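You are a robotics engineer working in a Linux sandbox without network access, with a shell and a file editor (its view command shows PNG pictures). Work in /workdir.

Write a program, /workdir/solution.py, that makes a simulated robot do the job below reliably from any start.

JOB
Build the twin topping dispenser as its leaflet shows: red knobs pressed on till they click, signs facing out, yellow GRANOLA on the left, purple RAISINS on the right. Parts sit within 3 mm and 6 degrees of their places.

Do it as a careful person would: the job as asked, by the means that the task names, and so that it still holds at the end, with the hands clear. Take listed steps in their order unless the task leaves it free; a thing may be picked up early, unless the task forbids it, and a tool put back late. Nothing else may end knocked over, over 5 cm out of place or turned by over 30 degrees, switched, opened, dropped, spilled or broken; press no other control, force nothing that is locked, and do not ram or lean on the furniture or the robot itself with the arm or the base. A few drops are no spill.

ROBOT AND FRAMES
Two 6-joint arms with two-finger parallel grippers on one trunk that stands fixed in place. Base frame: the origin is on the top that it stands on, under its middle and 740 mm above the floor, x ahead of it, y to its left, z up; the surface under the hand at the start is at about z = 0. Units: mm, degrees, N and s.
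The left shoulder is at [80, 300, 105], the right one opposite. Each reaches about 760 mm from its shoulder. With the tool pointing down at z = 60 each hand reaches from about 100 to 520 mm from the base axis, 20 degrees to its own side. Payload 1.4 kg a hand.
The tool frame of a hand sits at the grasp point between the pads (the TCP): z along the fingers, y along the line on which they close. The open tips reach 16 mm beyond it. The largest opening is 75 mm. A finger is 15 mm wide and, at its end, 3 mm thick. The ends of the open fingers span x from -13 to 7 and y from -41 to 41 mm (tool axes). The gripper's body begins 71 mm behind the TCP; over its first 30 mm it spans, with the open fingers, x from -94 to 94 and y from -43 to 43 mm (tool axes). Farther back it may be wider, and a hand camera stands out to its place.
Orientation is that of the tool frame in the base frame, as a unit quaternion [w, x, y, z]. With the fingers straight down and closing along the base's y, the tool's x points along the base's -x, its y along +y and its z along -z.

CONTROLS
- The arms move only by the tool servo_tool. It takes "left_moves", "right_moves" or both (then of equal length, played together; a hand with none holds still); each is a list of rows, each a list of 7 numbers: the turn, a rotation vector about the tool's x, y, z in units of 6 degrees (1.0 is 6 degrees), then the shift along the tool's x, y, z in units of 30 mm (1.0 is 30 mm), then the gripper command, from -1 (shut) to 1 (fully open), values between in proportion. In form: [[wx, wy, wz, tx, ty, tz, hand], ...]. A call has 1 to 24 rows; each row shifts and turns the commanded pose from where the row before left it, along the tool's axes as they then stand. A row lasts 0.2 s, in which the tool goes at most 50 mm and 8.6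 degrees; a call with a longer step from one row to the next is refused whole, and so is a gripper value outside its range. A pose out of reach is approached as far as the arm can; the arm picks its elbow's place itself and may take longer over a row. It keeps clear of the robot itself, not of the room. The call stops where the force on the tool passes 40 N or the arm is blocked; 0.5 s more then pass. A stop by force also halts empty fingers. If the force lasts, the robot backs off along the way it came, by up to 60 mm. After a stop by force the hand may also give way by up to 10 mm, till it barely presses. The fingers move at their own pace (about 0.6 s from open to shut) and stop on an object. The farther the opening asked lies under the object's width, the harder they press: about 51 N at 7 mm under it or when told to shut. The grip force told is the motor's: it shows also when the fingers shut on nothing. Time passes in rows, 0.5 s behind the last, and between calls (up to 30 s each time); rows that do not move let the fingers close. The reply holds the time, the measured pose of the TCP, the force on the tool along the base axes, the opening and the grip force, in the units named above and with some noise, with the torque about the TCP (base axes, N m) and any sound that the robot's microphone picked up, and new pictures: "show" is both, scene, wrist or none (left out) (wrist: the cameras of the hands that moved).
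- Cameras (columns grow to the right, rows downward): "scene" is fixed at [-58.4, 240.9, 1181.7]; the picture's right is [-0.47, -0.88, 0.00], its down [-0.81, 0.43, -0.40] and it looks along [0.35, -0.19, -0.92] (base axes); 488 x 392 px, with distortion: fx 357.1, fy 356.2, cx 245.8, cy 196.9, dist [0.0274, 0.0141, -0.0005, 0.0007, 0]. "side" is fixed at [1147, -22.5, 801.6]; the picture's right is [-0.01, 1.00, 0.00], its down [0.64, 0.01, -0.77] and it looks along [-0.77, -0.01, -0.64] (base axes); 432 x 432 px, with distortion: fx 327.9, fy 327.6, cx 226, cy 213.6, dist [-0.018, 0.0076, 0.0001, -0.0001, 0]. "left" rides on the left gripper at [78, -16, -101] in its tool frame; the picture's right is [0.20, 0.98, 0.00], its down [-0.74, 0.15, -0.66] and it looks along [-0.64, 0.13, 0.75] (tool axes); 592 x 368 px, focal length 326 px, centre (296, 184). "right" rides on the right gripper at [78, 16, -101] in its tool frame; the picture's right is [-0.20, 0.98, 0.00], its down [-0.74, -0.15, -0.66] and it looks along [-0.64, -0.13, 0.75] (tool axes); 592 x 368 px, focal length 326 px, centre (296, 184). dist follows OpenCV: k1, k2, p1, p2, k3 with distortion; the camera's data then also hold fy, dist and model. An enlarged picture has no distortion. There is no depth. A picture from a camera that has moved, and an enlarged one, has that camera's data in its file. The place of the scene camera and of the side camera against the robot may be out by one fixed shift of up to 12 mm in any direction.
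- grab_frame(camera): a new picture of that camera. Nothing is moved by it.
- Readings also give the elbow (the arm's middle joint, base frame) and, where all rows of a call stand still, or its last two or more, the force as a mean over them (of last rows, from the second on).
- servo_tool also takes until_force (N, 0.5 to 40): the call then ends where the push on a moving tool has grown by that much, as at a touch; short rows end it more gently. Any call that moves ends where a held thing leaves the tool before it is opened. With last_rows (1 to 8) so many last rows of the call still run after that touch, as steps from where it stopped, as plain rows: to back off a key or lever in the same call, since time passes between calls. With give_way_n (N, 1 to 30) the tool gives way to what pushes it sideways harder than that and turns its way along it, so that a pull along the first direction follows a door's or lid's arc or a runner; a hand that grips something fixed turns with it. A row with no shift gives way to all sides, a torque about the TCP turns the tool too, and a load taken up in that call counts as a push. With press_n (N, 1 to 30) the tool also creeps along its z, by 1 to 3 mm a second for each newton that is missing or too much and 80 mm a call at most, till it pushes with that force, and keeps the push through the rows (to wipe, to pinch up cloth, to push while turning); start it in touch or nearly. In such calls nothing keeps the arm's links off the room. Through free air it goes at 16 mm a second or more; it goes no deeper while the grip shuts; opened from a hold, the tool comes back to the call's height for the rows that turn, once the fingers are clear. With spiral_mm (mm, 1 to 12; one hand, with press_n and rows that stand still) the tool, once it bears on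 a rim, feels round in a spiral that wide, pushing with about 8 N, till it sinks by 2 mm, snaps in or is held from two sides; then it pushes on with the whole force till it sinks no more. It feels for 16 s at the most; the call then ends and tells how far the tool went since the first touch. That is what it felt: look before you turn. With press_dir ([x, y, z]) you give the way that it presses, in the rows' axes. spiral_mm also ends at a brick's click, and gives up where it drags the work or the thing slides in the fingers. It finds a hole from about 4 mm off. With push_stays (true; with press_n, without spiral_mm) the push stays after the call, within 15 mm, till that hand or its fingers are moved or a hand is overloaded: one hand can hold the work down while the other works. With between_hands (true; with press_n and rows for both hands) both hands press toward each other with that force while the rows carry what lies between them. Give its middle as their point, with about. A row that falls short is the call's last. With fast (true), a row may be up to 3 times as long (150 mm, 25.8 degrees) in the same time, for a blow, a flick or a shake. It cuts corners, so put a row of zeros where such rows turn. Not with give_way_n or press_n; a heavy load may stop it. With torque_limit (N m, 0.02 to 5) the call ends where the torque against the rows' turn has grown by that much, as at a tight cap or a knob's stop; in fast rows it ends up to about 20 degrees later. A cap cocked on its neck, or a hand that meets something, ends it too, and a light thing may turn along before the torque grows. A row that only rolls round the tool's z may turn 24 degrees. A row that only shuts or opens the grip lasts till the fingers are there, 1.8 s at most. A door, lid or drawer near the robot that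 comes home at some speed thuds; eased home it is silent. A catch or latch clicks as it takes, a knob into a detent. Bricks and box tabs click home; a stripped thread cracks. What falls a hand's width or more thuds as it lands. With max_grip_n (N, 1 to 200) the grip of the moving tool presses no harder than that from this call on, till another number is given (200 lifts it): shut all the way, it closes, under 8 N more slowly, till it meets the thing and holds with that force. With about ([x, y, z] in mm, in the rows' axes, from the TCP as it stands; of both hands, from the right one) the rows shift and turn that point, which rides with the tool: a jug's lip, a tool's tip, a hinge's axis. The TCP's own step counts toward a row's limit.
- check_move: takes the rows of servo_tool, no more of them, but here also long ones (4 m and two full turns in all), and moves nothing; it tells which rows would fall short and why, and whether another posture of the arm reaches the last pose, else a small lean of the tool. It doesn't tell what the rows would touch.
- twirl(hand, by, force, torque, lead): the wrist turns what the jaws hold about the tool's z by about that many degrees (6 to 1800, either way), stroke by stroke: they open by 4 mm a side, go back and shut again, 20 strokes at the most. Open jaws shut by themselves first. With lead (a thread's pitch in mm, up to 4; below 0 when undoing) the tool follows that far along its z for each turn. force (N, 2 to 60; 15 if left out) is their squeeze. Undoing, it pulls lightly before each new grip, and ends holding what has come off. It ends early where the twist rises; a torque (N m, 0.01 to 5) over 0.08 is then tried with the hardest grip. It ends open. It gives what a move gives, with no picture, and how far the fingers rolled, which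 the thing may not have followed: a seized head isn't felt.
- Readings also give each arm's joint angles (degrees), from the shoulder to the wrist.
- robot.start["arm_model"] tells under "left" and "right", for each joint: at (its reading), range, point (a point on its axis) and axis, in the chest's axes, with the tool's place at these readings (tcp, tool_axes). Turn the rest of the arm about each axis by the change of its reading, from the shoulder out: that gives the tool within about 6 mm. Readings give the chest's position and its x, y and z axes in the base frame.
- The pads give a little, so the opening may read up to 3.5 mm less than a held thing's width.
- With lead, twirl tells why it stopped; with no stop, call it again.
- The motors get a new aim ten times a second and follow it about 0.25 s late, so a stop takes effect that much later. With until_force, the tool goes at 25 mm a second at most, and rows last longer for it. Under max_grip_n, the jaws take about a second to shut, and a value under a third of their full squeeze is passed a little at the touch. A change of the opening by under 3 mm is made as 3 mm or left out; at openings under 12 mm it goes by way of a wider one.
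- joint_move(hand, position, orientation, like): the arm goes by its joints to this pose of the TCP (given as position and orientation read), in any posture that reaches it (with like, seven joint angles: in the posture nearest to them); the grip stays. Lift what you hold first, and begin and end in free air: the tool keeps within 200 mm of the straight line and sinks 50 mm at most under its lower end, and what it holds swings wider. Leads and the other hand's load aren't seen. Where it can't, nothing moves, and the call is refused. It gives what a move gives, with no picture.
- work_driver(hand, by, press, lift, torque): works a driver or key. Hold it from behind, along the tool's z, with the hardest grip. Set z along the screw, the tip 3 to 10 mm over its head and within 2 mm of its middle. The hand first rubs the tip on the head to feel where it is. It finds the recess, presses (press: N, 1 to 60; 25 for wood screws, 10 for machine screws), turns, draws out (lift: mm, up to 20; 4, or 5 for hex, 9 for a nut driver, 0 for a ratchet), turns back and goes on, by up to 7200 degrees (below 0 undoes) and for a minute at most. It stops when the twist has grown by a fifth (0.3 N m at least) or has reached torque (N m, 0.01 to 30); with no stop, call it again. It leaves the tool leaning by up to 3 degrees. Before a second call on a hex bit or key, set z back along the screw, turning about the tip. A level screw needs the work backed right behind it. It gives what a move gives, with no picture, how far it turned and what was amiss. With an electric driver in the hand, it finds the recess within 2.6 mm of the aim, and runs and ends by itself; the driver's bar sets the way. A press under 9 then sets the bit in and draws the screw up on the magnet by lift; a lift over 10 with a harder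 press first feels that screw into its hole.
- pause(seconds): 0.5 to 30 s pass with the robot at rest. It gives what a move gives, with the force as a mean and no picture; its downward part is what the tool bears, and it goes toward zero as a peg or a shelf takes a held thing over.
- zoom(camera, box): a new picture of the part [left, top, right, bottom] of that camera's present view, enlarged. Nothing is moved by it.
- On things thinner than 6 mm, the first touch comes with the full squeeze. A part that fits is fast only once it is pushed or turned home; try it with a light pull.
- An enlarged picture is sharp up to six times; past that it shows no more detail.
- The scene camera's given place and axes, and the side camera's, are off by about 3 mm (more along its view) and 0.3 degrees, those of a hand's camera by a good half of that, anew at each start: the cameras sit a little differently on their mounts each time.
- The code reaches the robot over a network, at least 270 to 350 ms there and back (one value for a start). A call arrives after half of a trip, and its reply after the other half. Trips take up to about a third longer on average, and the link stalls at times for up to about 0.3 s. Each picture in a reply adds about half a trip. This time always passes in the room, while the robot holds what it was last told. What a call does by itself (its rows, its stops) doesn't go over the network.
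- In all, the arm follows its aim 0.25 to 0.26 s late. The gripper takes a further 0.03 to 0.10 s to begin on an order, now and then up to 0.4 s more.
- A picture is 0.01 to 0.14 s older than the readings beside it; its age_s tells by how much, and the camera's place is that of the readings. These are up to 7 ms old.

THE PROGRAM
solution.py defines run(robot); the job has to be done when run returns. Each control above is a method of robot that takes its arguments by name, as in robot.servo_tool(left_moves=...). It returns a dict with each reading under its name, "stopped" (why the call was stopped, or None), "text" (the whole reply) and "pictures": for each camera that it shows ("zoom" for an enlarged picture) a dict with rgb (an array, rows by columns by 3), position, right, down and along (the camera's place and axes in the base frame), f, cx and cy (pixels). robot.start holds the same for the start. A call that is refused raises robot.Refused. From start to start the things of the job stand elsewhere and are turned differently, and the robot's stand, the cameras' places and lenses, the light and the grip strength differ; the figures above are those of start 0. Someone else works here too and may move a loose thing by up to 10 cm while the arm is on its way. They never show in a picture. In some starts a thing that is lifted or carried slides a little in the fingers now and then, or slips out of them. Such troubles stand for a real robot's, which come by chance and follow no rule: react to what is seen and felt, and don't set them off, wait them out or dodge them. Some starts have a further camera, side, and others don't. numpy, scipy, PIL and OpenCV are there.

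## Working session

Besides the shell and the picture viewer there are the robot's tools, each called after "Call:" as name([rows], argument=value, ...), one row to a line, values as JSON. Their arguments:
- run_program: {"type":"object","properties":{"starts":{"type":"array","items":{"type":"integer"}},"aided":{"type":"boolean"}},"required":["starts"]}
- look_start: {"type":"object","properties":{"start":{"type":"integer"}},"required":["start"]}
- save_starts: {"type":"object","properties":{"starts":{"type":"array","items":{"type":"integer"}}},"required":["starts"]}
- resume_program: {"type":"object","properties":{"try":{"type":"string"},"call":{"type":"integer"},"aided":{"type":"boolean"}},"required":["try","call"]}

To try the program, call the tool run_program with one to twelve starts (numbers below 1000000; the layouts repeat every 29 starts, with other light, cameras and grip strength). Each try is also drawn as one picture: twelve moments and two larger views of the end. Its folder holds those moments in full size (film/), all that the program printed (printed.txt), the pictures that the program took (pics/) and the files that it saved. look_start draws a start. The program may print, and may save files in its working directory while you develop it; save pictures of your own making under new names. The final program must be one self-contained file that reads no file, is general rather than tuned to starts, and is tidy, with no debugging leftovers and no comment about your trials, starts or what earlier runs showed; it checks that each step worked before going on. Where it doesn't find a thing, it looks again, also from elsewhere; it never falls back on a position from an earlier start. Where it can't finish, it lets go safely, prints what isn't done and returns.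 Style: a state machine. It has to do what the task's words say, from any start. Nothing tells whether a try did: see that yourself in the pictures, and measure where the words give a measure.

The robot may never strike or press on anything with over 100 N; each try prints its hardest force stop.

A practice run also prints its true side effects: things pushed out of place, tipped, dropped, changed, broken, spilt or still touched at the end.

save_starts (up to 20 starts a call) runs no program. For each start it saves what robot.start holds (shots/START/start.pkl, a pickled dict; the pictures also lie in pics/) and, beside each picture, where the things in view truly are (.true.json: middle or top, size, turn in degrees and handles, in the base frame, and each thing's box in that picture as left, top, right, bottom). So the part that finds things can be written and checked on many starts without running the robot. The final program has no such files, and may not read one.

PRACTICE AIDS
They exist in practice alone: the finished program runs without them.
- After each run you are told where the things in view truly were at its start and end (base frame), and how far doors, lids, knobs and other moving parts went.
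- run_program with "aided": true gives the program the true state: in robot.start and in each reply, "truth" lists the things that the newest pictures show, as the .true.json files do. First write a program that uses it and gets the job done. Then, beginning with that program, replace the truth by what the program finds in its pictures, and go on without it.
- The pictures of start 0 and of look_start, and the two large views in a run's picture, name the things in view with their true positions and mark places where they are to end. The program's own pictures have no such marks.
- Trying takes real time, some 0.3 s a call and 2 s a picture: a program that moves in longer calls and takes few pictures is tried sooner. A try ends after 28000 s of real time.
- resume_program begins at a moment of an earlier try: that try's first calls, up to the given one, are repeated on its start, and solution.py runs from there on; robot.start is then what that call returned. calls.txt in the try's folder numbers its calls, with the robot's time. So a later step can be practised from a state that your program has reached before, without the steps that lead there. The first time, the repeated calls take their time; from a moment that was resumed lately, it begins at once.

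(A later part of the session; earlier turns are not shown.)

```bash
cd /workdir; cat src/j_job.py
```

```text
# ---------------------------------------------------------------- the job

ASIDE = np.array([135.0, 12, 35, 10, 0, 0])
HOME = np.array([60.0, -15, 68, 55, 0, 0])
CRAMPED, PATIENCE, MISHAPS = 14.0, 160, 16
LETTERED, BLOCKED, BUTTED, WIGGLE = 2.2, 7.0, 2.8, 2.2
WALLWARD = 2.5 * Y
SWAY = 7 * turns(Z, 8)[:, :2, 0]
PROBES = ((0, 0), (0, 0), (1.1, 0.6), (-1.1, -0.6), (-1.1, 1.1), (1.1, -1.1), (2, 0), (-2, 0), (0, 2), (0, -2))
SKEWS = (0, 0, 0, 0, 2.5, -2.5, 0, 0, 4, -4)


def outward(arm, q):
    return q * (SIDE[arm.name], 1, 1, 1, 1, 1)


class Job:
    """The state machine: each state does one step, checks it and gives the state that comes next."""

    def __init__(self, robot):
        self.rig = Rig(robot)
        self.bench = Bench(self.rig)
        self.sight = Sight(self.bench)
        self.arms = list(self.rig.arms.values())
        self.state, self.move, self.station, self.hold = self.wake, None, None, None
        self.calibrated, self.stage, self.probes, self.most, self.idle, self.mishaps, self.fumbles = False, 0, 0, 0, 0, 0, 0
        self.blind_spots, self.reviews, self.misreads = [], 0, 0
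        self.presses, self.tugs, self.weight, self.snaps = 0, 0, 0, np.inf

    def step(self):
        placed = sum(t.station is not None for t in self.bench.things) if self.state == self.choose else 0
        if placed > self.most:
            self.most, self.idle, self.mishaps = placed, 0, 0
            self.bench.taboo, self.bench.daring = [], 0
        self.idle += 1
        if self.idle > PATIENCE or self.mishaps > MISHAPS:
            self.state = self.give_up
        if self.snapped and self.state != self.recover:
            self.state = self.leave_knob
        try:
            self.state = self.state()
        except Exception as setback:
            self.note(setback)
            self.state = self.recover

    def note(self, setback):
        print(f"{self.state.__name__}: {setback}")
        self.trouble, self.mishaps, self.fumbles = setback, self.mishaps + 1, self.fumbles + 1
        reaching = (self.approach, self.grasp, self.carry, self.set_down, self.line_up, self.insert, self.press, self.withdraw,
                    self.shove)
        if self.state in reaching and (self.mishaps > 2 or not isinstance(setback, Lost)):
            self.bench.taboo.append((self.move.arm, self.move.arm.goal))

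    @property
    def carrier(self):
        return next((arm for arm in self.arms if arm.load is not None), None)

    @property
    def snapped(self):
        return bool(self.carrier) and self.carrier.load.kind.name == "knob" and (self.rig.snaps > self.snaps or self.tugs > 1)

    # -------- ways of moving

    def other(self, arm):
        return self.rig.arms[OTHER[arm.name]]

    def make_way(self, arm, postures):
        """Send the other arm home if it stands where this one has to go."""
        other = self.other(arm)
        balls = arm.balls(np.array(postures), WIDEST).reshape(-1, 4)
        for retreat in (HOME, ASIDE):
            if ball_gaps(balls, other.balls(other.q, other.gap)).min() < 55:
                self.travel(other, outward(other, retreat))

    def set_opening(self, arm, opening):
        """Have the fingers go to an opening with the next move, leaving a tight spot first."""
        before, room = arm.opening, ROOMY
        for arm.opening in np.linspace(before, opening, 5)[1:]:
            room = min(room, self.bench.room(arm, arm.goal[None])[0])
        if opening != before and room < 8:
            arm.opening = before
            self.travel(arm, lifted(arm.goal, VIA_POSTURES[1], 1))
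        arm.opening = float(opening)

    def route(self, arm, goal):
        try:
            return self.bench.route(arm, goal)
        except Setback:
            other = self.other(arm)
            self.rig.move({other: self.bench.route(other, outward(other, HOME))})
            return self.bench.route(arm, goal)

    def travel(self, arm, goal):
        self.rig.move({arm: self.route(arm, goal)})

    def posture(self, arm, tool):
        q = arm.solve(tool)
        if leeway(q) < 0:
            raise Setback(f"the {arm.name} arm doesn't reach")
        return q

    def arrive(self, arm, tool, check):
        """Travel to a pose, stopping a hand's width short of it to check that nothing has moved."""
        path = np.vstack([arm.goal, paced(arm, [arm.goal, *self.route(arm, self.posture(arm, tool))], 10)])
        left = np.linalg.norm(arm.frames(path)[:, 6, :3, 3] - tool[:3, 3], axis=1)
        stop = max(np.flatnonzero(left > 110), default=0)
        if stop:
            self.rig.move({arm: path[1:stop + 1]})
            self.rig.settle(arm, 3, 1)
        before = {t: t.pose for t in self.bench.things if t is not arm.load}
        check()
        if any(apart(pose, t.pose)[0] > 8 or apart(pose, t.pose)[1] > 10 for t, pose in before.items()):
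            return False
        self.rig.move({arm: path[stop + 1:]}, 18)
        return True

    def watch(self, arm, postures, points):
        """Let the other arm look at the points from across this arm's own line of sight."""
        other = self.other(arm)
        own_line = unit((arm.frames(postures[-1])[6] @ arm.camera.local)[:3, 3] - points.mean(0))
        q = self.bench.vantage(other, points, 220, 720,
                               lambda lines: -2 * (lines @ own_line) ** 2 - 1.5 * np.abs(lines[:, 2] - 0.35), postures)[1]
        if norm(q - other.goal) > 0.1:
            self.travel(other, q)
        self.make_way(arm, postures)

    def face(self, points, near, far, liking):
        """Bring the camera of whichever free arm does it best before the points. Gives that arm."""
        options = [(*self.bench.vantage(arm, points, near, far, liking), arm) for arm in self.arms if arm.load is None]
        cost, q, arm = min(options, key=lambda option: option[0])
        if np.isfinite(cost):
            self.set_opening(arm, WIDEST)
            self.travel(arm, q)
        return arm

    # -------- finding the parts

    def wake(self):
        self.rig.move({arm: [lifted(arm.q, VIA_POSTURES[0], 1), outward(arm, HOME), outward(arm, ASIDE)] for arm in self.arms})
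        return self.survey

    def survey(self):
        """With the arms out of the way, find the things that are new or no longer where they were. A part that
        fell is sought first, since it may cover others."""
        for arm in self.arms:
            goal = outward(arm, ASIDE if arm.load is None else HOME)
            if norm(arm.goal - goal) > 1:
                self.travel(arm, goal)
        points = table_points(40)
        view = self.sight.overview = self.rig.panorama("scene", np.vstack([points, points[points[:, 0] > 500] + 260 * Z]), 0.8)
        known = list(self.bench.things)
        if any(t.handled for t in self.bench.lost):
            self.sight.find(view)
        if known:
            fit = self.sight.follow_stand(self.sight.fit([view]))
            fit.undo()
            for thing in known:
                least = 0.3 if thing.kind.holds or thing.kind.name == "stand" else PRESENT
                if thing.parent is None and fit.lacks(thing, 12, least * thing.kind.clarity):
                    self.sight.forget(thing)
        self.sight.find(view)
        self.sight.fit([view]).accept()
        self.sight.chart()
        hidden = points[~view.shows(points + 15 * Z) & (ball_gaps(np.c_[points, np.full(len(points), 25)], FURNITURE) > 0)]
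        near = hidden[np.argsort(np.linalg.norm(hidden - (250, 0, 0), axis=1))]
        self.blind_spots = [t.middle * (1, 1, 0) for t in self.bench.lost] + list(near[:len(near) // 2]) + list(table_points(230))
        if self.carrier and not self.carrier.load.carried:
            self.carrier.load = None
        if not self.calibrated:
            return self.calibrate
        if self.carrier:
            return self.carry if self.carrier.load in self.bench.things and self.fumbles < 3 else self.lay_aside
        return self.choose

    def search(self):
        """Look for what is missing from close by: where it was, where the scene camera is blind, and then all over."""
        if not self.blind_spots:
            self.sight.phantoms = []
            for thing in self.bench.lost:
                thing.handled = bool(thing.kind.holds)
            raise Setback(f"no {' and no '.join(self.sight.missing())} is to be seen")
        spot = self.blind_spots.pop(0)
        arm = self.face(spot + 45 * COMPASS + 15 * Z, 260, 480, lambda lines: 2 * lines[:, 2])
        view = self.rig.view(arm.name)
        self.sight.accept(self.sight.fit([view]))
        self.sight.find(view)
        self.sight.chart()
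        spots = np.reshape(self.blind_spots, (-1, 3))
        seen = [k for k in unhidden(view, spots + 15 * Z, self.sight.hiders()) if norm(spots[k] - spot) < 130]
        self.blind_spots = list(np.delete(spots, seen, 0))
        return self.choose

    def confirm(self):
        """Look from close by at a thing that so far was only seen from afar. One that fell may be in its seat."""
        thing = next(t for t in self.bench.things if not t.proven)
        if thing.station is not None:
            return self.examine(thing, np.zeros(3))
        arm = self.face(apply(thing.pose, thing.shape.skin), 150 + thing.shape.radius, 320 + 2 * thing.shape.radius,
                        lambda lines: -2 * np.abs(lines[:, 2] - 0.7))
        if thing.fell:
            self.sight.reconsider(thing, [self.rig.view(arm.name), *self.sight.far_views(thing, arm)])
        if not self.sight.convinces(thing, self.sight.look(thing, arm)):
            raise Lost(thing)
        thing.proven = True
        for station in range(2) if thing.handled else ():
            seat = self.bench.seat(thing.kind, station)
            if max(apart(seat, thing.kind.twin(thing.pose, seat))) < 15:
                thing.ride_on(self.bench.stand, thing.pose)
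                if thing.kind.name != "knob" or thing.fast:
                    thing.station, thing.unread, thing.proven = station, False, False
        return self.choose

    def read_signs(self):
        """Tell the lettered face of each sign from the plain one, before the dispenser stands in the way."""
        sign = next(t for t in self.bench.things if t.unread)
        face = apply(sign.pose, np.array([(x, y, z) for x in (-18, 0, 18) for y in (-3, 3) for z in (16, 30)], float))
        arm = self.face(face, 130, 360, lambda lines: 8 * np.minimum(np.abs(lines @ sign.pose[:3, 1]), 0.65))
        self.sight.look(sign, arm)
        side, streaks = self.sight.lettering(arm.name, sign)
        if streaks is None:
            self.misreads += 1
            if self.misreads < 4:
                return self.choose
            print(f"the {sign.kind.name} sign can't be read; it is taken to face as it was left, or else toward the robot")
            side, streaks = -1 if sign.handled else -np.sign(sign.pose[:3, 1] @ (X - Z)), np.inf
        if (streaks > LETTERED) == (side > 0):
            sign.pose = sign.pose @ HALF_TURN
        sign.unread, self.misreads = False, 0
        return self.choose

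    def calibrate(self):
        """Each arm learns where its hand truly is by looking at the things from postures that differ widely."""
        for arm in self.arms:
            near = sorted(self.bench.things, key=lambda t: norm(t.middle - arm.shoulder[:3, 3] - 250 * X))[:8]
            point, done = np.mean([t.middle for t in near], axis=0), []
            postures, eyes = self.bench.viewpoints(arm, point, 300, 600)
            postures = postures[(eyes[:, 2] > 230) & (np.abs(postures[:, 0]) < 100)][:400]
            high = arm.balls(postures, WIDEST)[:, :-LINK_COUNT, 2].min(1) > 150
            postures = postures[(self.bench.room(arm, postures) > 35) & high]
            for _ in range(8):
                plain = lifted(postures, VIA_POSTURES[0], 1) * (1, 1, 1, 1, 0, 0)
                spread = [np.linalg.norm(postures - q, axis=1) for q in done] or [-np.linalg.norm(postures - plain, axis=1)]
                best = np.argmax(np.min(spread, axis=0))
                self.travel(arm, postures[best])
                view = self.rig.view(arm.name)
                fit = self.sight.fit([view])
                if sum(fit.support[t] * fit.seen[t] for t in fit.things) > 0.3 * sum(fit.seen.values()) + 20:
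                    self.sight.accept(fit)
                    done.append(postures[best])
                    for thing in [t for t in fit.things if fit.seen[t] > 15]:
                        self.sight.audit([view], thing)
                    self.sight.find(view)
                else:
                    fit.undo()
                postures = np.delete(postures, best, 0)
                if len(done) == 4:
                    break
            self.travel(arm, outward(arm, HOME))
        for camera in self.rig.fixed:
            view = self.rig.view(camera, self.sight.middles() + 60 * Z)
            self.sight.fit([view]).accept()
        self.sight.chart()
        self.calibrated = True
        return self.choose

    # -------- bringing a part

    def open_seats(self):
        """The kinds and stations of the first step that isn't done."""
        for step in STEPS:
            seats = [(name, k) for k, name in enumerate(step) if not any(t.station == k for t in self.bench.all(name))]
            if seats:
                return seats
        return []

    def choose(self):
        self.bench.busy, self.fumbles = np.zeros((0, 3)), 0
        for thing in self.bench.things if self.bench.all("stand") else []:
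            if thing.station is not None and thing.kind.name in ("pan", *BASES) and not self.sits(thing):
                return self.plan_shove(thing) if thing.kind.name == "pan" else self.examine(thing, np.zeros(3))
        seats = self.open_seats()
        if not seats and "stand" not in self.sight.missing():
            return self.review
        needed = {"stand", *(name for name, _ in seats)} if not self.blind_spots else {*STOCK} - {"leaflet", "rack"}
        if needed & {*self.sight.missing()}:
            return self.search
        if not all(t.proven for t in self.bench.things):
            return self.confirm
        if any(t.unread for t in self.bench.things):
            return self.read_signs
        rescue = seats == [("hopper", 0), ("hopper", 1)] and plan_rescue(self.bench)
        if rescue:
            self.move, self.station = rescue, None
            return self.approach if self.permitted(taking=True) else self.choose
        moves = {(thing, station): plan_move(self.bench, thing, station)
                 for name, station in seats for thing in self.bench.all(name) if thing.station is None}

        def total(pair, foresee=False):
            """The cost of this move and of the one that is then left, for which the first part may be in the way."""
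            later = [(t, s) for t, s in moves if t is not pair[0] and s != pair[1]]
            with self.bench.supposing(*pair):
                costs = [(plan_move(self.bench, *other) if foresee else moves[other]).cost for other in later]
< truncated lines 305-485 >
...max((error / thing.kind.play).max(), apart(thing.pose, place)[1] / 3)

    def shortfall(self, offset):
        return (self.move.thing.pose - self.place(offset))[:3, 3] @ self.move.target.out

    def line_up(self):
        """Go to the next point of the way and correct by sight, most closely at the last one before the seat."""
        arm, thing, way = self.move.arm, self.move.thing, self.move.way
        last, offset = self.stage == len(way) - 3, way[self.stage]
        if last:
            offset = offset + self.aside()
        for within in (0.55, 0.65, 0.75, 0.85, 1.0, 1.1, 1.2, 1.5, 1.8) if last else (3, 3, 3, 4, 4):
            self.rig.line(arm, self.tool_at(offset))
            if arm.stray() > BLOCKED and self.stage:
                return self.withdraw
            self.rig.settle(arm, within * min(thing.kind.play), 2)
            self.check_load(afar=True)
            self.check_base()
            if self.miss(offset) < within:
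                self.stage += not last
                return self.insert if last else self.line_up
        raise Setback(f"the {thing.kind.name} doesn't come into line")

    def check_base(self, nudged=False):
        """Make sure that the part on which the carried one is to sit is still in its own seat."""
        base = self.bench.base_of(self.move.thing.kind, self.station)
        if base and base.kind.name in BASES and (nudged or not base.proven):
            base.pose = base.kind.twin(self.bench.seat(base.kind, base.station), base.pose)
            self.sight.unsettle(base)
            self.sight.look(base, self.move.arm, afar=True)
            base.proven = True
            if not nudged and not self.sits(base):
                raise Setback(f"the {base.kind.name} seems out of its seat")

    def aside(self):
        """After a miss, the part is tried a little off the line that the pictures give."""
        u, v = PROBES[self.probes]
        name = self.move.thing.kind.name
        return 0.8 * u * X if name in SIGNS else u * X + v * (Z if name == "knob" else Y)

    def centring(self):
        """The play of the parts in a stack adds up, so hoppers and signs are left at that end of theirs which makes up for it."""
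        kind = self.move.thing.kind
        place = self.bench.stand.pose @ shift(STATIONS[self.station], 0, 0) @ kind.seat
        most = 1.4 * X if kind.name in SIGNS else (X + Y) * (kind.name == "hopper")
        return np.clip(-1.3 * (inv(place) @ self.bench.seat(kind, self.station))[:3, 3], -most, most)

    def insert(self):
        """Go just inside the base part, and on if nothing holds the part back. A sign slides down the hopper's wall,
        and a pan is wiggled, so that it drops between its rails."""
        arm, name, way = self.move.arm, self.move.thing.kind.name, self.move.way
        inside = way[-2] + self.aside()
        if name in SIGNS:
            inside = inside + WALLWARD * min(1 + self.probes, 2)
            self.rig.line(arm, self.tool_at(inside + way[-3] - way[-2]), 6)
        self.rig.line(arm, self.tool_at(inside), 6)
        self.rig.settle(arm, 1.2, 1)
        for offset in (way[-2] + WIGGLE * X - Z, way[-2] - WIGGLE * X - Z, inside) if name == "pan" else ():
            self.rig.line(arm, self.tool_at(offset), 6)
        if name in SIGNS:
            self.check_base(nudged=True)
        elif self.shortfall(inside) > 1.8:
            self.check_load(afar=True)
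        if self.shortfall(inside) > BUTTED or name == "knob" and arm.lag() > BUTTED:
            return self.withdraw
        self.rig.line(arm, self.tool_at(way[-1] + self.centring()), 6)
        self.rig.settle(arm, 1.2, 3 if name in ("pan", "knob") else int(name not in SIGNS))
        if name == "knob":
            return self.withdraw if arm.lag() > 1.3 * BUTTED else self.brace
        return self.release

    def brace(self):
        """Hold the stand down with the free hand, if that gets there."""
        arm, other = self.move.arm, self.other(self.move.arm)
        self.set_opening(other, 0)
        self.hold, self.weight = None, 0
        for tool, tip, force in itertools.islice(plan_brace(self.bench, arm, arm.goal, self.station), 6):
            q = other.solve(tool)
            if not self.rig.allows(other, np.array([q, q - force * other.bend(q, tip)[:, 2]]), 0):
                continue
            try:
                route = self.bench.route(other, self.posture(other, moved(tool, STAND_OFF * Z)))
            except Setback:
                continue
            self.rig.move({other: route})
            self.rig.settle(other, 2, 1)
            self.sight.look(self.bench.stand, other)
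            self.rig.line(other, moved(tool, -2 * Z))
            self.hold = Push(other, tip)
            for share in (0.3, 0.7, 1):
                self.weight = share * force if self.rig.bear(self.hold, -share * force * Z) else self.weight
            break
        return self.press

    def press(self):
        """Push the knob harder and harder, swaying the push, till it snaps. The push slants down, which keeps the
        housing in its seat, and more so if nothing holds the stand; it is flattened where the robot won't go so low."""
        arm, knob, axes = self.move.arm, self.move.thing, self.bench.stand.pose[:3, :3]
        push, start = Push(arm, apply(knob.pose, (6 + 5 * (self.presses % 3)) * Z)), self.shortfall(np.zeros(3))
        thrusts = [unit(axes @ (THRUST * (1, 1, slant))) for slant in (1.5, 1.2, 1, 0.85)[2 * (self.weight > 10):]]
        sways = [*SWAY / (1 + self.presses % 3) @ [axes[:, 0], cross(axes[:, 0], thrusts[0])], np.zeros(3)]
        with contextlib.suppress(Setback):
            for force in np.arange(6, 43, 2.8):
                borne = any(self.rig.bear(push, force * thrust, sways if force > 18 else ()) for thrust in thrusts)
                enough = norm(arm.force) > min(26 + 3 * self.presses, 34) or self.shortfall(np.zeros(3)) < start - 16
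                if self.snapped or enough or not borne:
                    break
        self.rig.relax(push)
        if self.hold:
            self.rig.relax(self.hold)
            self.rig.line(self.hold.arm, moved(self.hold.arm.frames(self.hold.rest)[6], STAND_OFF * Z))
        self.sight.unsettle(self.bench.stand)
        self.presses += 1
        return self.leave_knob if self.snapped else self.try_knob

    def try_knob(self):
        """A snap may go unheard: a knob that stands a light pull twice, with a new press between, is fast.
        One that comes off is lined up anew."""
        arm, way = self.move.arm, self.move.way
        self.check_load(afar=True)
        self.rig.line(arm, self.tool_at(way[self.stage]), slack=40)
        if arm.lag() > BLOCKED:
            self.tugs += 1
            self.rig.line(arm, self.tool_at(way[-1]))
            return self.leave_knob if self.snapped else self.brace
        self.tugs = 0
        if self.presses % 3 == 0:
            raise Setback("the knob doesn't snap")
        return self.carry

    def leave_knob(self):
        """A knob that has snapped is never taken again, for its wheel would come with it."""
        with contextlib.suppress(Setback):
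            self.sight.look(self.move.thing, self.move.arm, afar=True)
            self.rig.line(self.move.arm, self.tool_at(np.zeros(3)))
        self.presses, self.tugs, self.move.thing.fast = 0, 0, True
        self.let_go(self.bench.stand, self.place(np.zeros(3)))
        return self.choose

    def withdraw(self):
        """Take the part back, to try it a little aside, and a sign also turned a little."""
        arm, way = self.move.arm, self.move.way
        if self.shortfall(way[self.stage]) > 2 and self.stage:
            self.stage -= 1
        arm.trim = 0.5 * arm.trim
        self.rig.line(arm, self.tool_at(way[self.stage]))
        if self.move.thing.kind.name in SIGNS:
            self.check_base(nudged=True)
        self.probes += 1
        if self.probes == len(PROBES):
            raise Setback(f"the {self.move.thing.kind.name} doesn't go in")
        if self.move.thing.kind.name in SIGNS:
            self.move.twin = turn(Z, SKEWS[self.probes] - SKEWS[self.probes - 1]) @ self.move.twin
        return self.line_up

    def release(self):
        thing, stand = self.move.thing, self.bench.stand
        place = moved(self.bench.seat(thing.kind, self.station), stand.pose[:3, :3] @ np.minimum(self.move.way[-1], 0))
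        self.let_go(stand, thing.kind.twin(place, thing.pose))
        return self.inspect

    def seat_error(self, thing):
        seat = self.bench.seat(thing.kind, thing.station)
        return twist(inv(seat) @ thing.kind.twin(thing.pose, seat))

    def perching(self, thing):
        """How much a pan looks like riding on a rail or on its stop: 1 if it fully does."""
        return max(self.seat_error(thing)[5] / 3, norm(self.seat_error(thing)[:2]) / 4.3) * (thing.kind.name == "pan")

    def sits(self, thing):
        """Whether a part is seen in its seat. One that has passed a close look is given the benefit of a poorer one."""
        error = self.seat_error(thing)
        way, angle, most = norm(error[3:]), norm(error[:3]), 3.6 if thing.passed and thing.kind.name != "pan" else 2.6
        return thing.stuck or (way < 7 and angle < 9 if thing.kind.name in SIGNS else way < most and angle < 4.5)

    def inspect(self):
        """Look whether the part sits; if that isn't plain, look again from another side."""
        arm, thing = self.move.arm, self.move.thing
        thing.proven = False
        if self.sight.look(thing, arm, afar=True).evidence(thing) < 12 or not self.sits(thing) or self.perching(thing) > 0.33:
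            return self.examine(thing, unit(arm.camera.pose[:3, 3] - thing.middle))
        return self.judge(thing)

    def examine(self, thing, own_line):
        arm = self.face(apply(thing.pose, thing.shape.skin), 180, 450,
                        lambda lines: -2 * (lines @ own_line) ** 2 - 1.5 * np.abs(lines[:, 2] - 0.35))
        self.sight.unsettle(thing)
        self.sight.look(thing, arm, afar=True)
        return self.judge(thing)

    def judge(self, thing):
        """A part that doesn't sit is taken up again, but a pan that lies in its rails is pushed home."""
        perched, askew = self.perching(thing) > 0.6, np.abs(self.seat_error(thing)[2:4]).max() > 2.5
        thing.proven, thing.passed = True, self.sits(thing) and not perched
        if not thing.passed and (thing.kind.name != "pan" or perched or askew):
            thing.station = None
        return self.choose

    def plan_shove(self, pan):
        def plan():
            return plan_push(self.bench, pan, pan.station, -self.seat_error(pan)[4])

        self.move, self.station = plan(), pan.station
        return self.begin(plan, self.shove, self.choose)

    def shove(self):
        arm, pan, way = self.move.arm, self.move.thing, self.move.way
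        tools = self.way_tools(self.move.hold)
        self.make_way(arm, [self.posture(arm, tools[1])])
        self.set_opening(arm, NARROWEST)
        if not self.arrive(arm, tools[0], lambda: self.sight.look(pan, arm)):
            return self.choose
        self.rig.settle(arm, 1.5, 2)
        self.sight.look(pan, arm)
        for offset in (way[1], way[-1] + 3 * Y):
            self.rig.line(arm, self.place(offset) @ self.move.hold, 6)
            self.rig.settle(arm, 1.5, 3)
        pan.pose = self.place(np.zeros(3))
        self.sight.unsettle(pan)
        for offset in (way[1], way[0]):
            self.rig.line(arm, self.place(offset) @ self.move.hold)
        return self.inspect

    # -------- setbacks and the end

    def back_off(self, arm):
        """Stop pressing on whatever holds the arm back, and come away from it: back along the trail, or else upward."""
        if arm.load is None and arm.gap > arm.opening + 1:
            arm.opening = float(spare(arm.gap))
        trail, tool = np.array([*arm.trail, arm.q]), arm.frames(arm.q)[6]
        places = arm.reading_at(trail)[:, :3, 3]
        nearest = np.argmin(np.linalg.norm(places[:-1] - places[-1], axis=1)) if arm.trail else 0
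        back = trail[nearest::-1]
        way = np.cumsum(np.linalg.norm(np.diff(places[nearest::-1], axis=0, prepend=places[-1:]), axis=1))
        free = self.bench.room(arm, back) > 6
        ways = [back[:np.argmax(np.r_[(way > least) & free | (way > 55 + least), True]) + 1] for least in (15, 45)] \
            + [arm.solve(moved(tool, 40 * out)[None]) for out in (Z, backward(tool))] + [[lifted(arm.q, VIA_POSTURES[1], 0.3)]]
        for way in [w for w in ways if np.isfinite(w).all()]:
            arm.goal, arm.trim = arm.q, np.zeros(6)
            try:
                self.rig.grip(arm, arm.opening)
                self.rig.move({arm: way}, CREEP, slack=25)
                break
            except Setback as setback:
                print(f"back_off: {setback}")
        arm.jolted = False

    def recover(self):
        arm, carrier = self.move.arm if self.move else None, self.carrier
        if carrier and carrier.gap < 1:
            self.lose(carrier)
        elif self.snapped or carrier and self.tugs:
            return self.leave_knob
        elif isinstance(self.trouble, Lost):
            self.sight.forget(self.trouble.thing)
        for each in self.arms:
            each.trim = np.zeros(6)
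            if each.jolted or each is arm and self.bench.room(each, each.q[None])[0] < 6:
                self.back_off(each)
        return self.survey

    def review(self):
        """Look over the parts that could have been nudged since they were put in."""
        self.reviews += 1
        for (names, near), station in itertools.product(((("hopper", "cover"), 300), (("pan",), 220)), range(2)):
            parts = [t for t in self.bench.things if t.station == station and t.kind.name in names]
            front = -self.bench.stand.pose[:3, 1]
            arm = self.face(np.vstack([apply(t.pose, t.shape.skin[:12]) for t in parts]), near, near + 320,
                            lambda lines: 2 * lines @ unit(front + 0.5 * Z))
            for thing in parts:
                self.sight.look(thing, arm, afar=True)
                if not self.sits(thing) and self.reviews < 3:
                    self.move, self.station = None, station
                    return self.examine(thing, unit(arm.camera.pose[:3, 3] - thing.middle))
        return self.finish

    def give_up(self):
        parts = ", ".join(name for name, _ in self.open_seats())
        print(f"not done: {parts} and the steps that follow" if parts else "not checked to the end")
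        for step in [self.lay_aside] * bool(self.carrier) + [self.finish]:
            try:
                step()
            except Exception as setback:
                self.note(setback)

    def finish(self):
        for arm in self.arms:
            self.travel(arm, outward(arm, HOME))


def run(robot):
    job = Job(robot)
    while job.state:
        job.step()
```

```bash
cd /workdir; sed -n 300,490p src/j_job.py
```

```text
        def total(pair, foresee=False):
            """The cost of this move and of the one that is then left, for which the first part may be in the way."""
            later = [(t, s) for t, s in moves if t is not pair[0] and s != pair[1]]
            with self.bench.supposing(*pair):
                costs = [(plan_move(self.bench, *other) if foresee else moves[other]).cost for other in later]
            return min(moves[pair].cost, 999) + 0.99 * min(costs + [99]) - 0.5 * pair[0].relays * (len(moves) > 1)

        totals = {}
        for pair in sorted(moves, key=total):
            if total(pair) < min(totals.values(), default=np.inf) - 2:
                totals[pair] = total(pair, foresee=True)
        thing, self.station = min(totals, key=totals.get)
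        self.move = moves[thing, self.station]
        return self.begin(lambda: plan_move(self.bench, thing, self.station), self.approach, self.choose)

    def begin(self, plan, onward, again):
        """Go on with the planned move, or first with one that makes room for it. If there is none, the hands are let
        come nearer to the arms' own columns."""
        thing = self.move.thing
        if self.move.cost > CRAMPED:
            clearing = plan_clearing(self.bench, plan, self.move.cost, thing, self.station)
            if clearing:
                self.move, self.station, onward = clearing, None, self.approach
        if not np.isfinite(self.move.cost) and self.bench.daring < BERTH - 4:
            self.bench.daring += 4
            return again
        if not np.isfinite(self.move.cost) and thing.parent is self.bench.stand:
            print(f"the {thing.kind.name} may not sit well, and no hand gets at it")
            thing.station, thing.stuck = self.station, True
            return again
        if not np.isfinite(self.move.cost):
            thing.proven, thing.fell = False, True
            raise Setback(f"no hand can bring the {thing.kind.name} to its place")
        return onward if self.permitted(onward == self.approach) else again

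    def permitted(self, taking):
        move = self.move
        source = [moved(move.thing.pose, offset) @ move.hold for offset in LIFT[0, [0, -1]]]
        return self.allowed(self.way_tools(move.hold)) and (not taking or self.allowed(source))

    def way_tools(self, hold):
        return [self.place(offset) @ hold for offset in self.move.way]

    def allowed(self, tools):
        """Ask the robot about poses of the hand, and about some around the last; what it refuses is shunned."""
        arm, margin = self.move.arm, max(6 - len(self.bench.taboo) // 2, 0)
        postures = arm.solve(np.array([*tools, *(moved(tools[-1], margin * step) for step in (X, Y, -X, -Y, -Z))]))
        reached = postures[leeway(postures) > -9]
        self.make_way(arm, reached)
        if len(self.bench.taboo) > 16 or self.rig.allows(arm, reached, spare(self.move.width)):
            return True
        self.bench.taboo.append((arm, postures[len(tools) - 1]))
        if len(self.bench.taboo) % 4 == 0:
            self.travel(arm, outward(arm, HOME))
        return False

    def approach(self):
        arm, thing = self.move.arm, self.move.thing
        tool = thing.pose @ self.move.hold
        self.make_way(arm, [self.posture(arm, tool)])
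        self.set_opening(arm, spare(self.move.width))
        if not self.arrive(arm, stand_off(arm, tool), lambda: self.sight.look(thing, arm)):
            return self.choose
        self.rig.settle(arm, 2, 1)
        self.sight.look(thing, arm)
        way, angle = apart(tool, thing.pose @ self.move.hold)
        return self.grasp if way < 10 and angle < 10 else self.choose

    def grasp(self):
        arm, thing, hold = self.move.arm, self.move.thing, self.move.hold
        tool, thing.handled = thing.pose @ hold, True
        self.rig.line(arm, moved(tool, 16 * backward(tool)))
        self.rig.line(arm, tool)
        self.rig.settle(arm, 1.0, 1)
        if arm.lag() > 5:
            raise Setback("the fingers met something")
        self.rig.settle(arm, 1.0, 1)
        self.rig.grip(arm, 0)
        miss = twist(shift(-PAD) @ inv(arm.hand.pose) @ thing.pose @ hold @ shift(PAD)) * (0, 1, 0, 1, 0, 1)
        gap = arm.gap
        if gap < 0.5 or not -4 < gap + 1.5 - self.move.width < 6.5:
            self.rig.grip(arm, spare(max(gap, self.move.width)))
            raise Setback(f"the fingers shut to {gap} mm")
        self.move.width = max(self.move.width, gap + 1.5)
        arm.load, lift = thing, LIFT[0, 0] if thing.parent is None else self.bench.stand.pose[:3, :3] @ thing.kind.ways[0, -3]
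        thing.station, thing.stuck, thing.passed = None, False, False
        thing.ride_on(arm.hand, arm.hand.pose @ shift(PAD) @ untwist(miss) @ shift(-PAD) @ inv(hold))
        self.sight.unsettle(thing)
        self.rig.line(arm, moved(tool, lift))
        return self.carry

    def check_load(self, afar=False):
        arm = self.carrier
        if abs(arm.gap + 1.5 - self.move.width) > 7:
            raise Lost(arm.load)
        before = arm.load.local
        self.sight.look(arm.load, arm, afar)
        if apart(before, arm.load.local)[1] > 60:
            raise Setback(f"the {arm.load.kind.name} is held the other way round")

    def place(self, offset):
        """Where the carried part is to be at an offset of its way."""
        site = self.move.target
        if site.station is None:
            return moved(site.pose @ self.move.twin, offset)
        return moved(self.bench.seat(site.thing.kind, site.station) @ self.move.twin, self.bench.stand.pose[:3, :3] @ offset)

    def tool_at(self, offset):
        return self.place(offset) @ inv(self.move.thing.local)

    def carry(self):
        arm, thing = self.carrier, self.carrier.load
        self.check_load()
        base = self.bench.base_of(thing.kind, self.station) if thing.kind.base in BASES else None
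        if (thing.kind.name, self.station) not in self.open_seats() or base and not self.sits(base):
            self.station = None
        move = plan_move(self.bench, thing, self.station, arm, self.move.width, self.move.cost + 3)
        if not np.isfinite(move.cost):
            return self.lay_aside
        self.move = move
        if not self.allowed(self.way_tools(inv(thing.local))):
            return self.carry
        self.stage, self.probes, self.tugs, self.snaps = 0, 0, 0, self.rig.snaps
        postures = [self.posture(arm, self.tool_at(offset)) for offset in self.move.way[:-2]]
        seated = self.move.target.station is not None
        if seated:
            self.watch(arm, postures, apply(self.place(self.move.way[-3]), thing.shape.skin))
        else:
            self.make_way(arm, postures)
        way, angle = apart(thing.pose, self.place(self.move.way[-3]))
        if seated and way < 15 and angle < 15:
            self.stage = len(self.move.way) - 3
        elif not self.arrive(arm, self.tool_at(self.move.way[0]), self.check_load):
            return self.carry
        return self.line_up if seated else self.set_down

    def let_go(self, parent, pose):
        arm, thing, out = self.move.arm, self.move.thing, self.move.target.out
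        arm.load, thing.station, self.snaps = None, self.move.target.station, np.inf
        thing.ride_on(parent, pose)
        self.sight.unsettle(thing)
        self.rig.grip(arm, spare(self.move.width, True))
        self.rig.line(arm, stand_off(arm, arm.frames(arm.goal)[6], out))

    def set_down(self):
        arm, thing = self.move.arm, self.move.thing
        self.rig.settle(arm, 1.5, 2)
        self.check_load()
        self.rig.line(arm, self.tool_at(np.zeros(3)))
        self.rig.settle(arm, 1.0, 1)
        pose = self.place(np.zeros(3))
        thing.relays, thing.tumbled = thing.relays + 1, thing.tumbled and pose[2, 2] < 0.9
        self.let_go(None, moved(pose, (thing.pose - pose)[:3, 3] * (1, 1, 0)))
        self.sight.look(thing, arm)
        return self.choose

    def lose(self, arm):
        thing, arm.load = arm.load, None
        thing.ride_on(None, thing.pose)
        self.sight.forget(thing)

    def lay_aside(self):
        """Put down a part that can't be put in as it is held, and find it anew."""
        arm = self.carrier
        tool = plan_drop(self.bench, arm)
        try:
            self.travel(arm, self.posture(arm, moved(tool, STAND_OFF * Z)))
            self.rig.line(arm, tool)
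        except Setback:
            if apart(arm.hand.pose, tool)[0] > 90:
                raise
            arm.goal, arm.jolted, tool = arm.q, False, arm.hand.pose
        self.lose(arm)
        self.rig.grip(arm, spare(arm.gap))
        self.rig.line(arm, stand_off(arm, tool))
        return self.survey

    # -------- putting it in

    def miss(self, offset):
        """How far the leading end of the carried part is off an offset of its way, as a share of its play."""
        thing = self.move.thing
        place = thing.kind.twin(self.place(offset), thing.pose)
        error = apply(thing.pose, thing.kind.lead) - apply(place, thing.kind.lead)
        error = np.abs(error @ self.bench.stand.pose[:3, :3]).max(0)
        return max((error / thing.kind.play).max(), apart(thing.pose, place)[1] / 3)

    def shortfall(self, offset):
        return (self.move.thing.pose - self.place(offset))[:3, 3] @ self.move.target.out

    def line_up(self):
```

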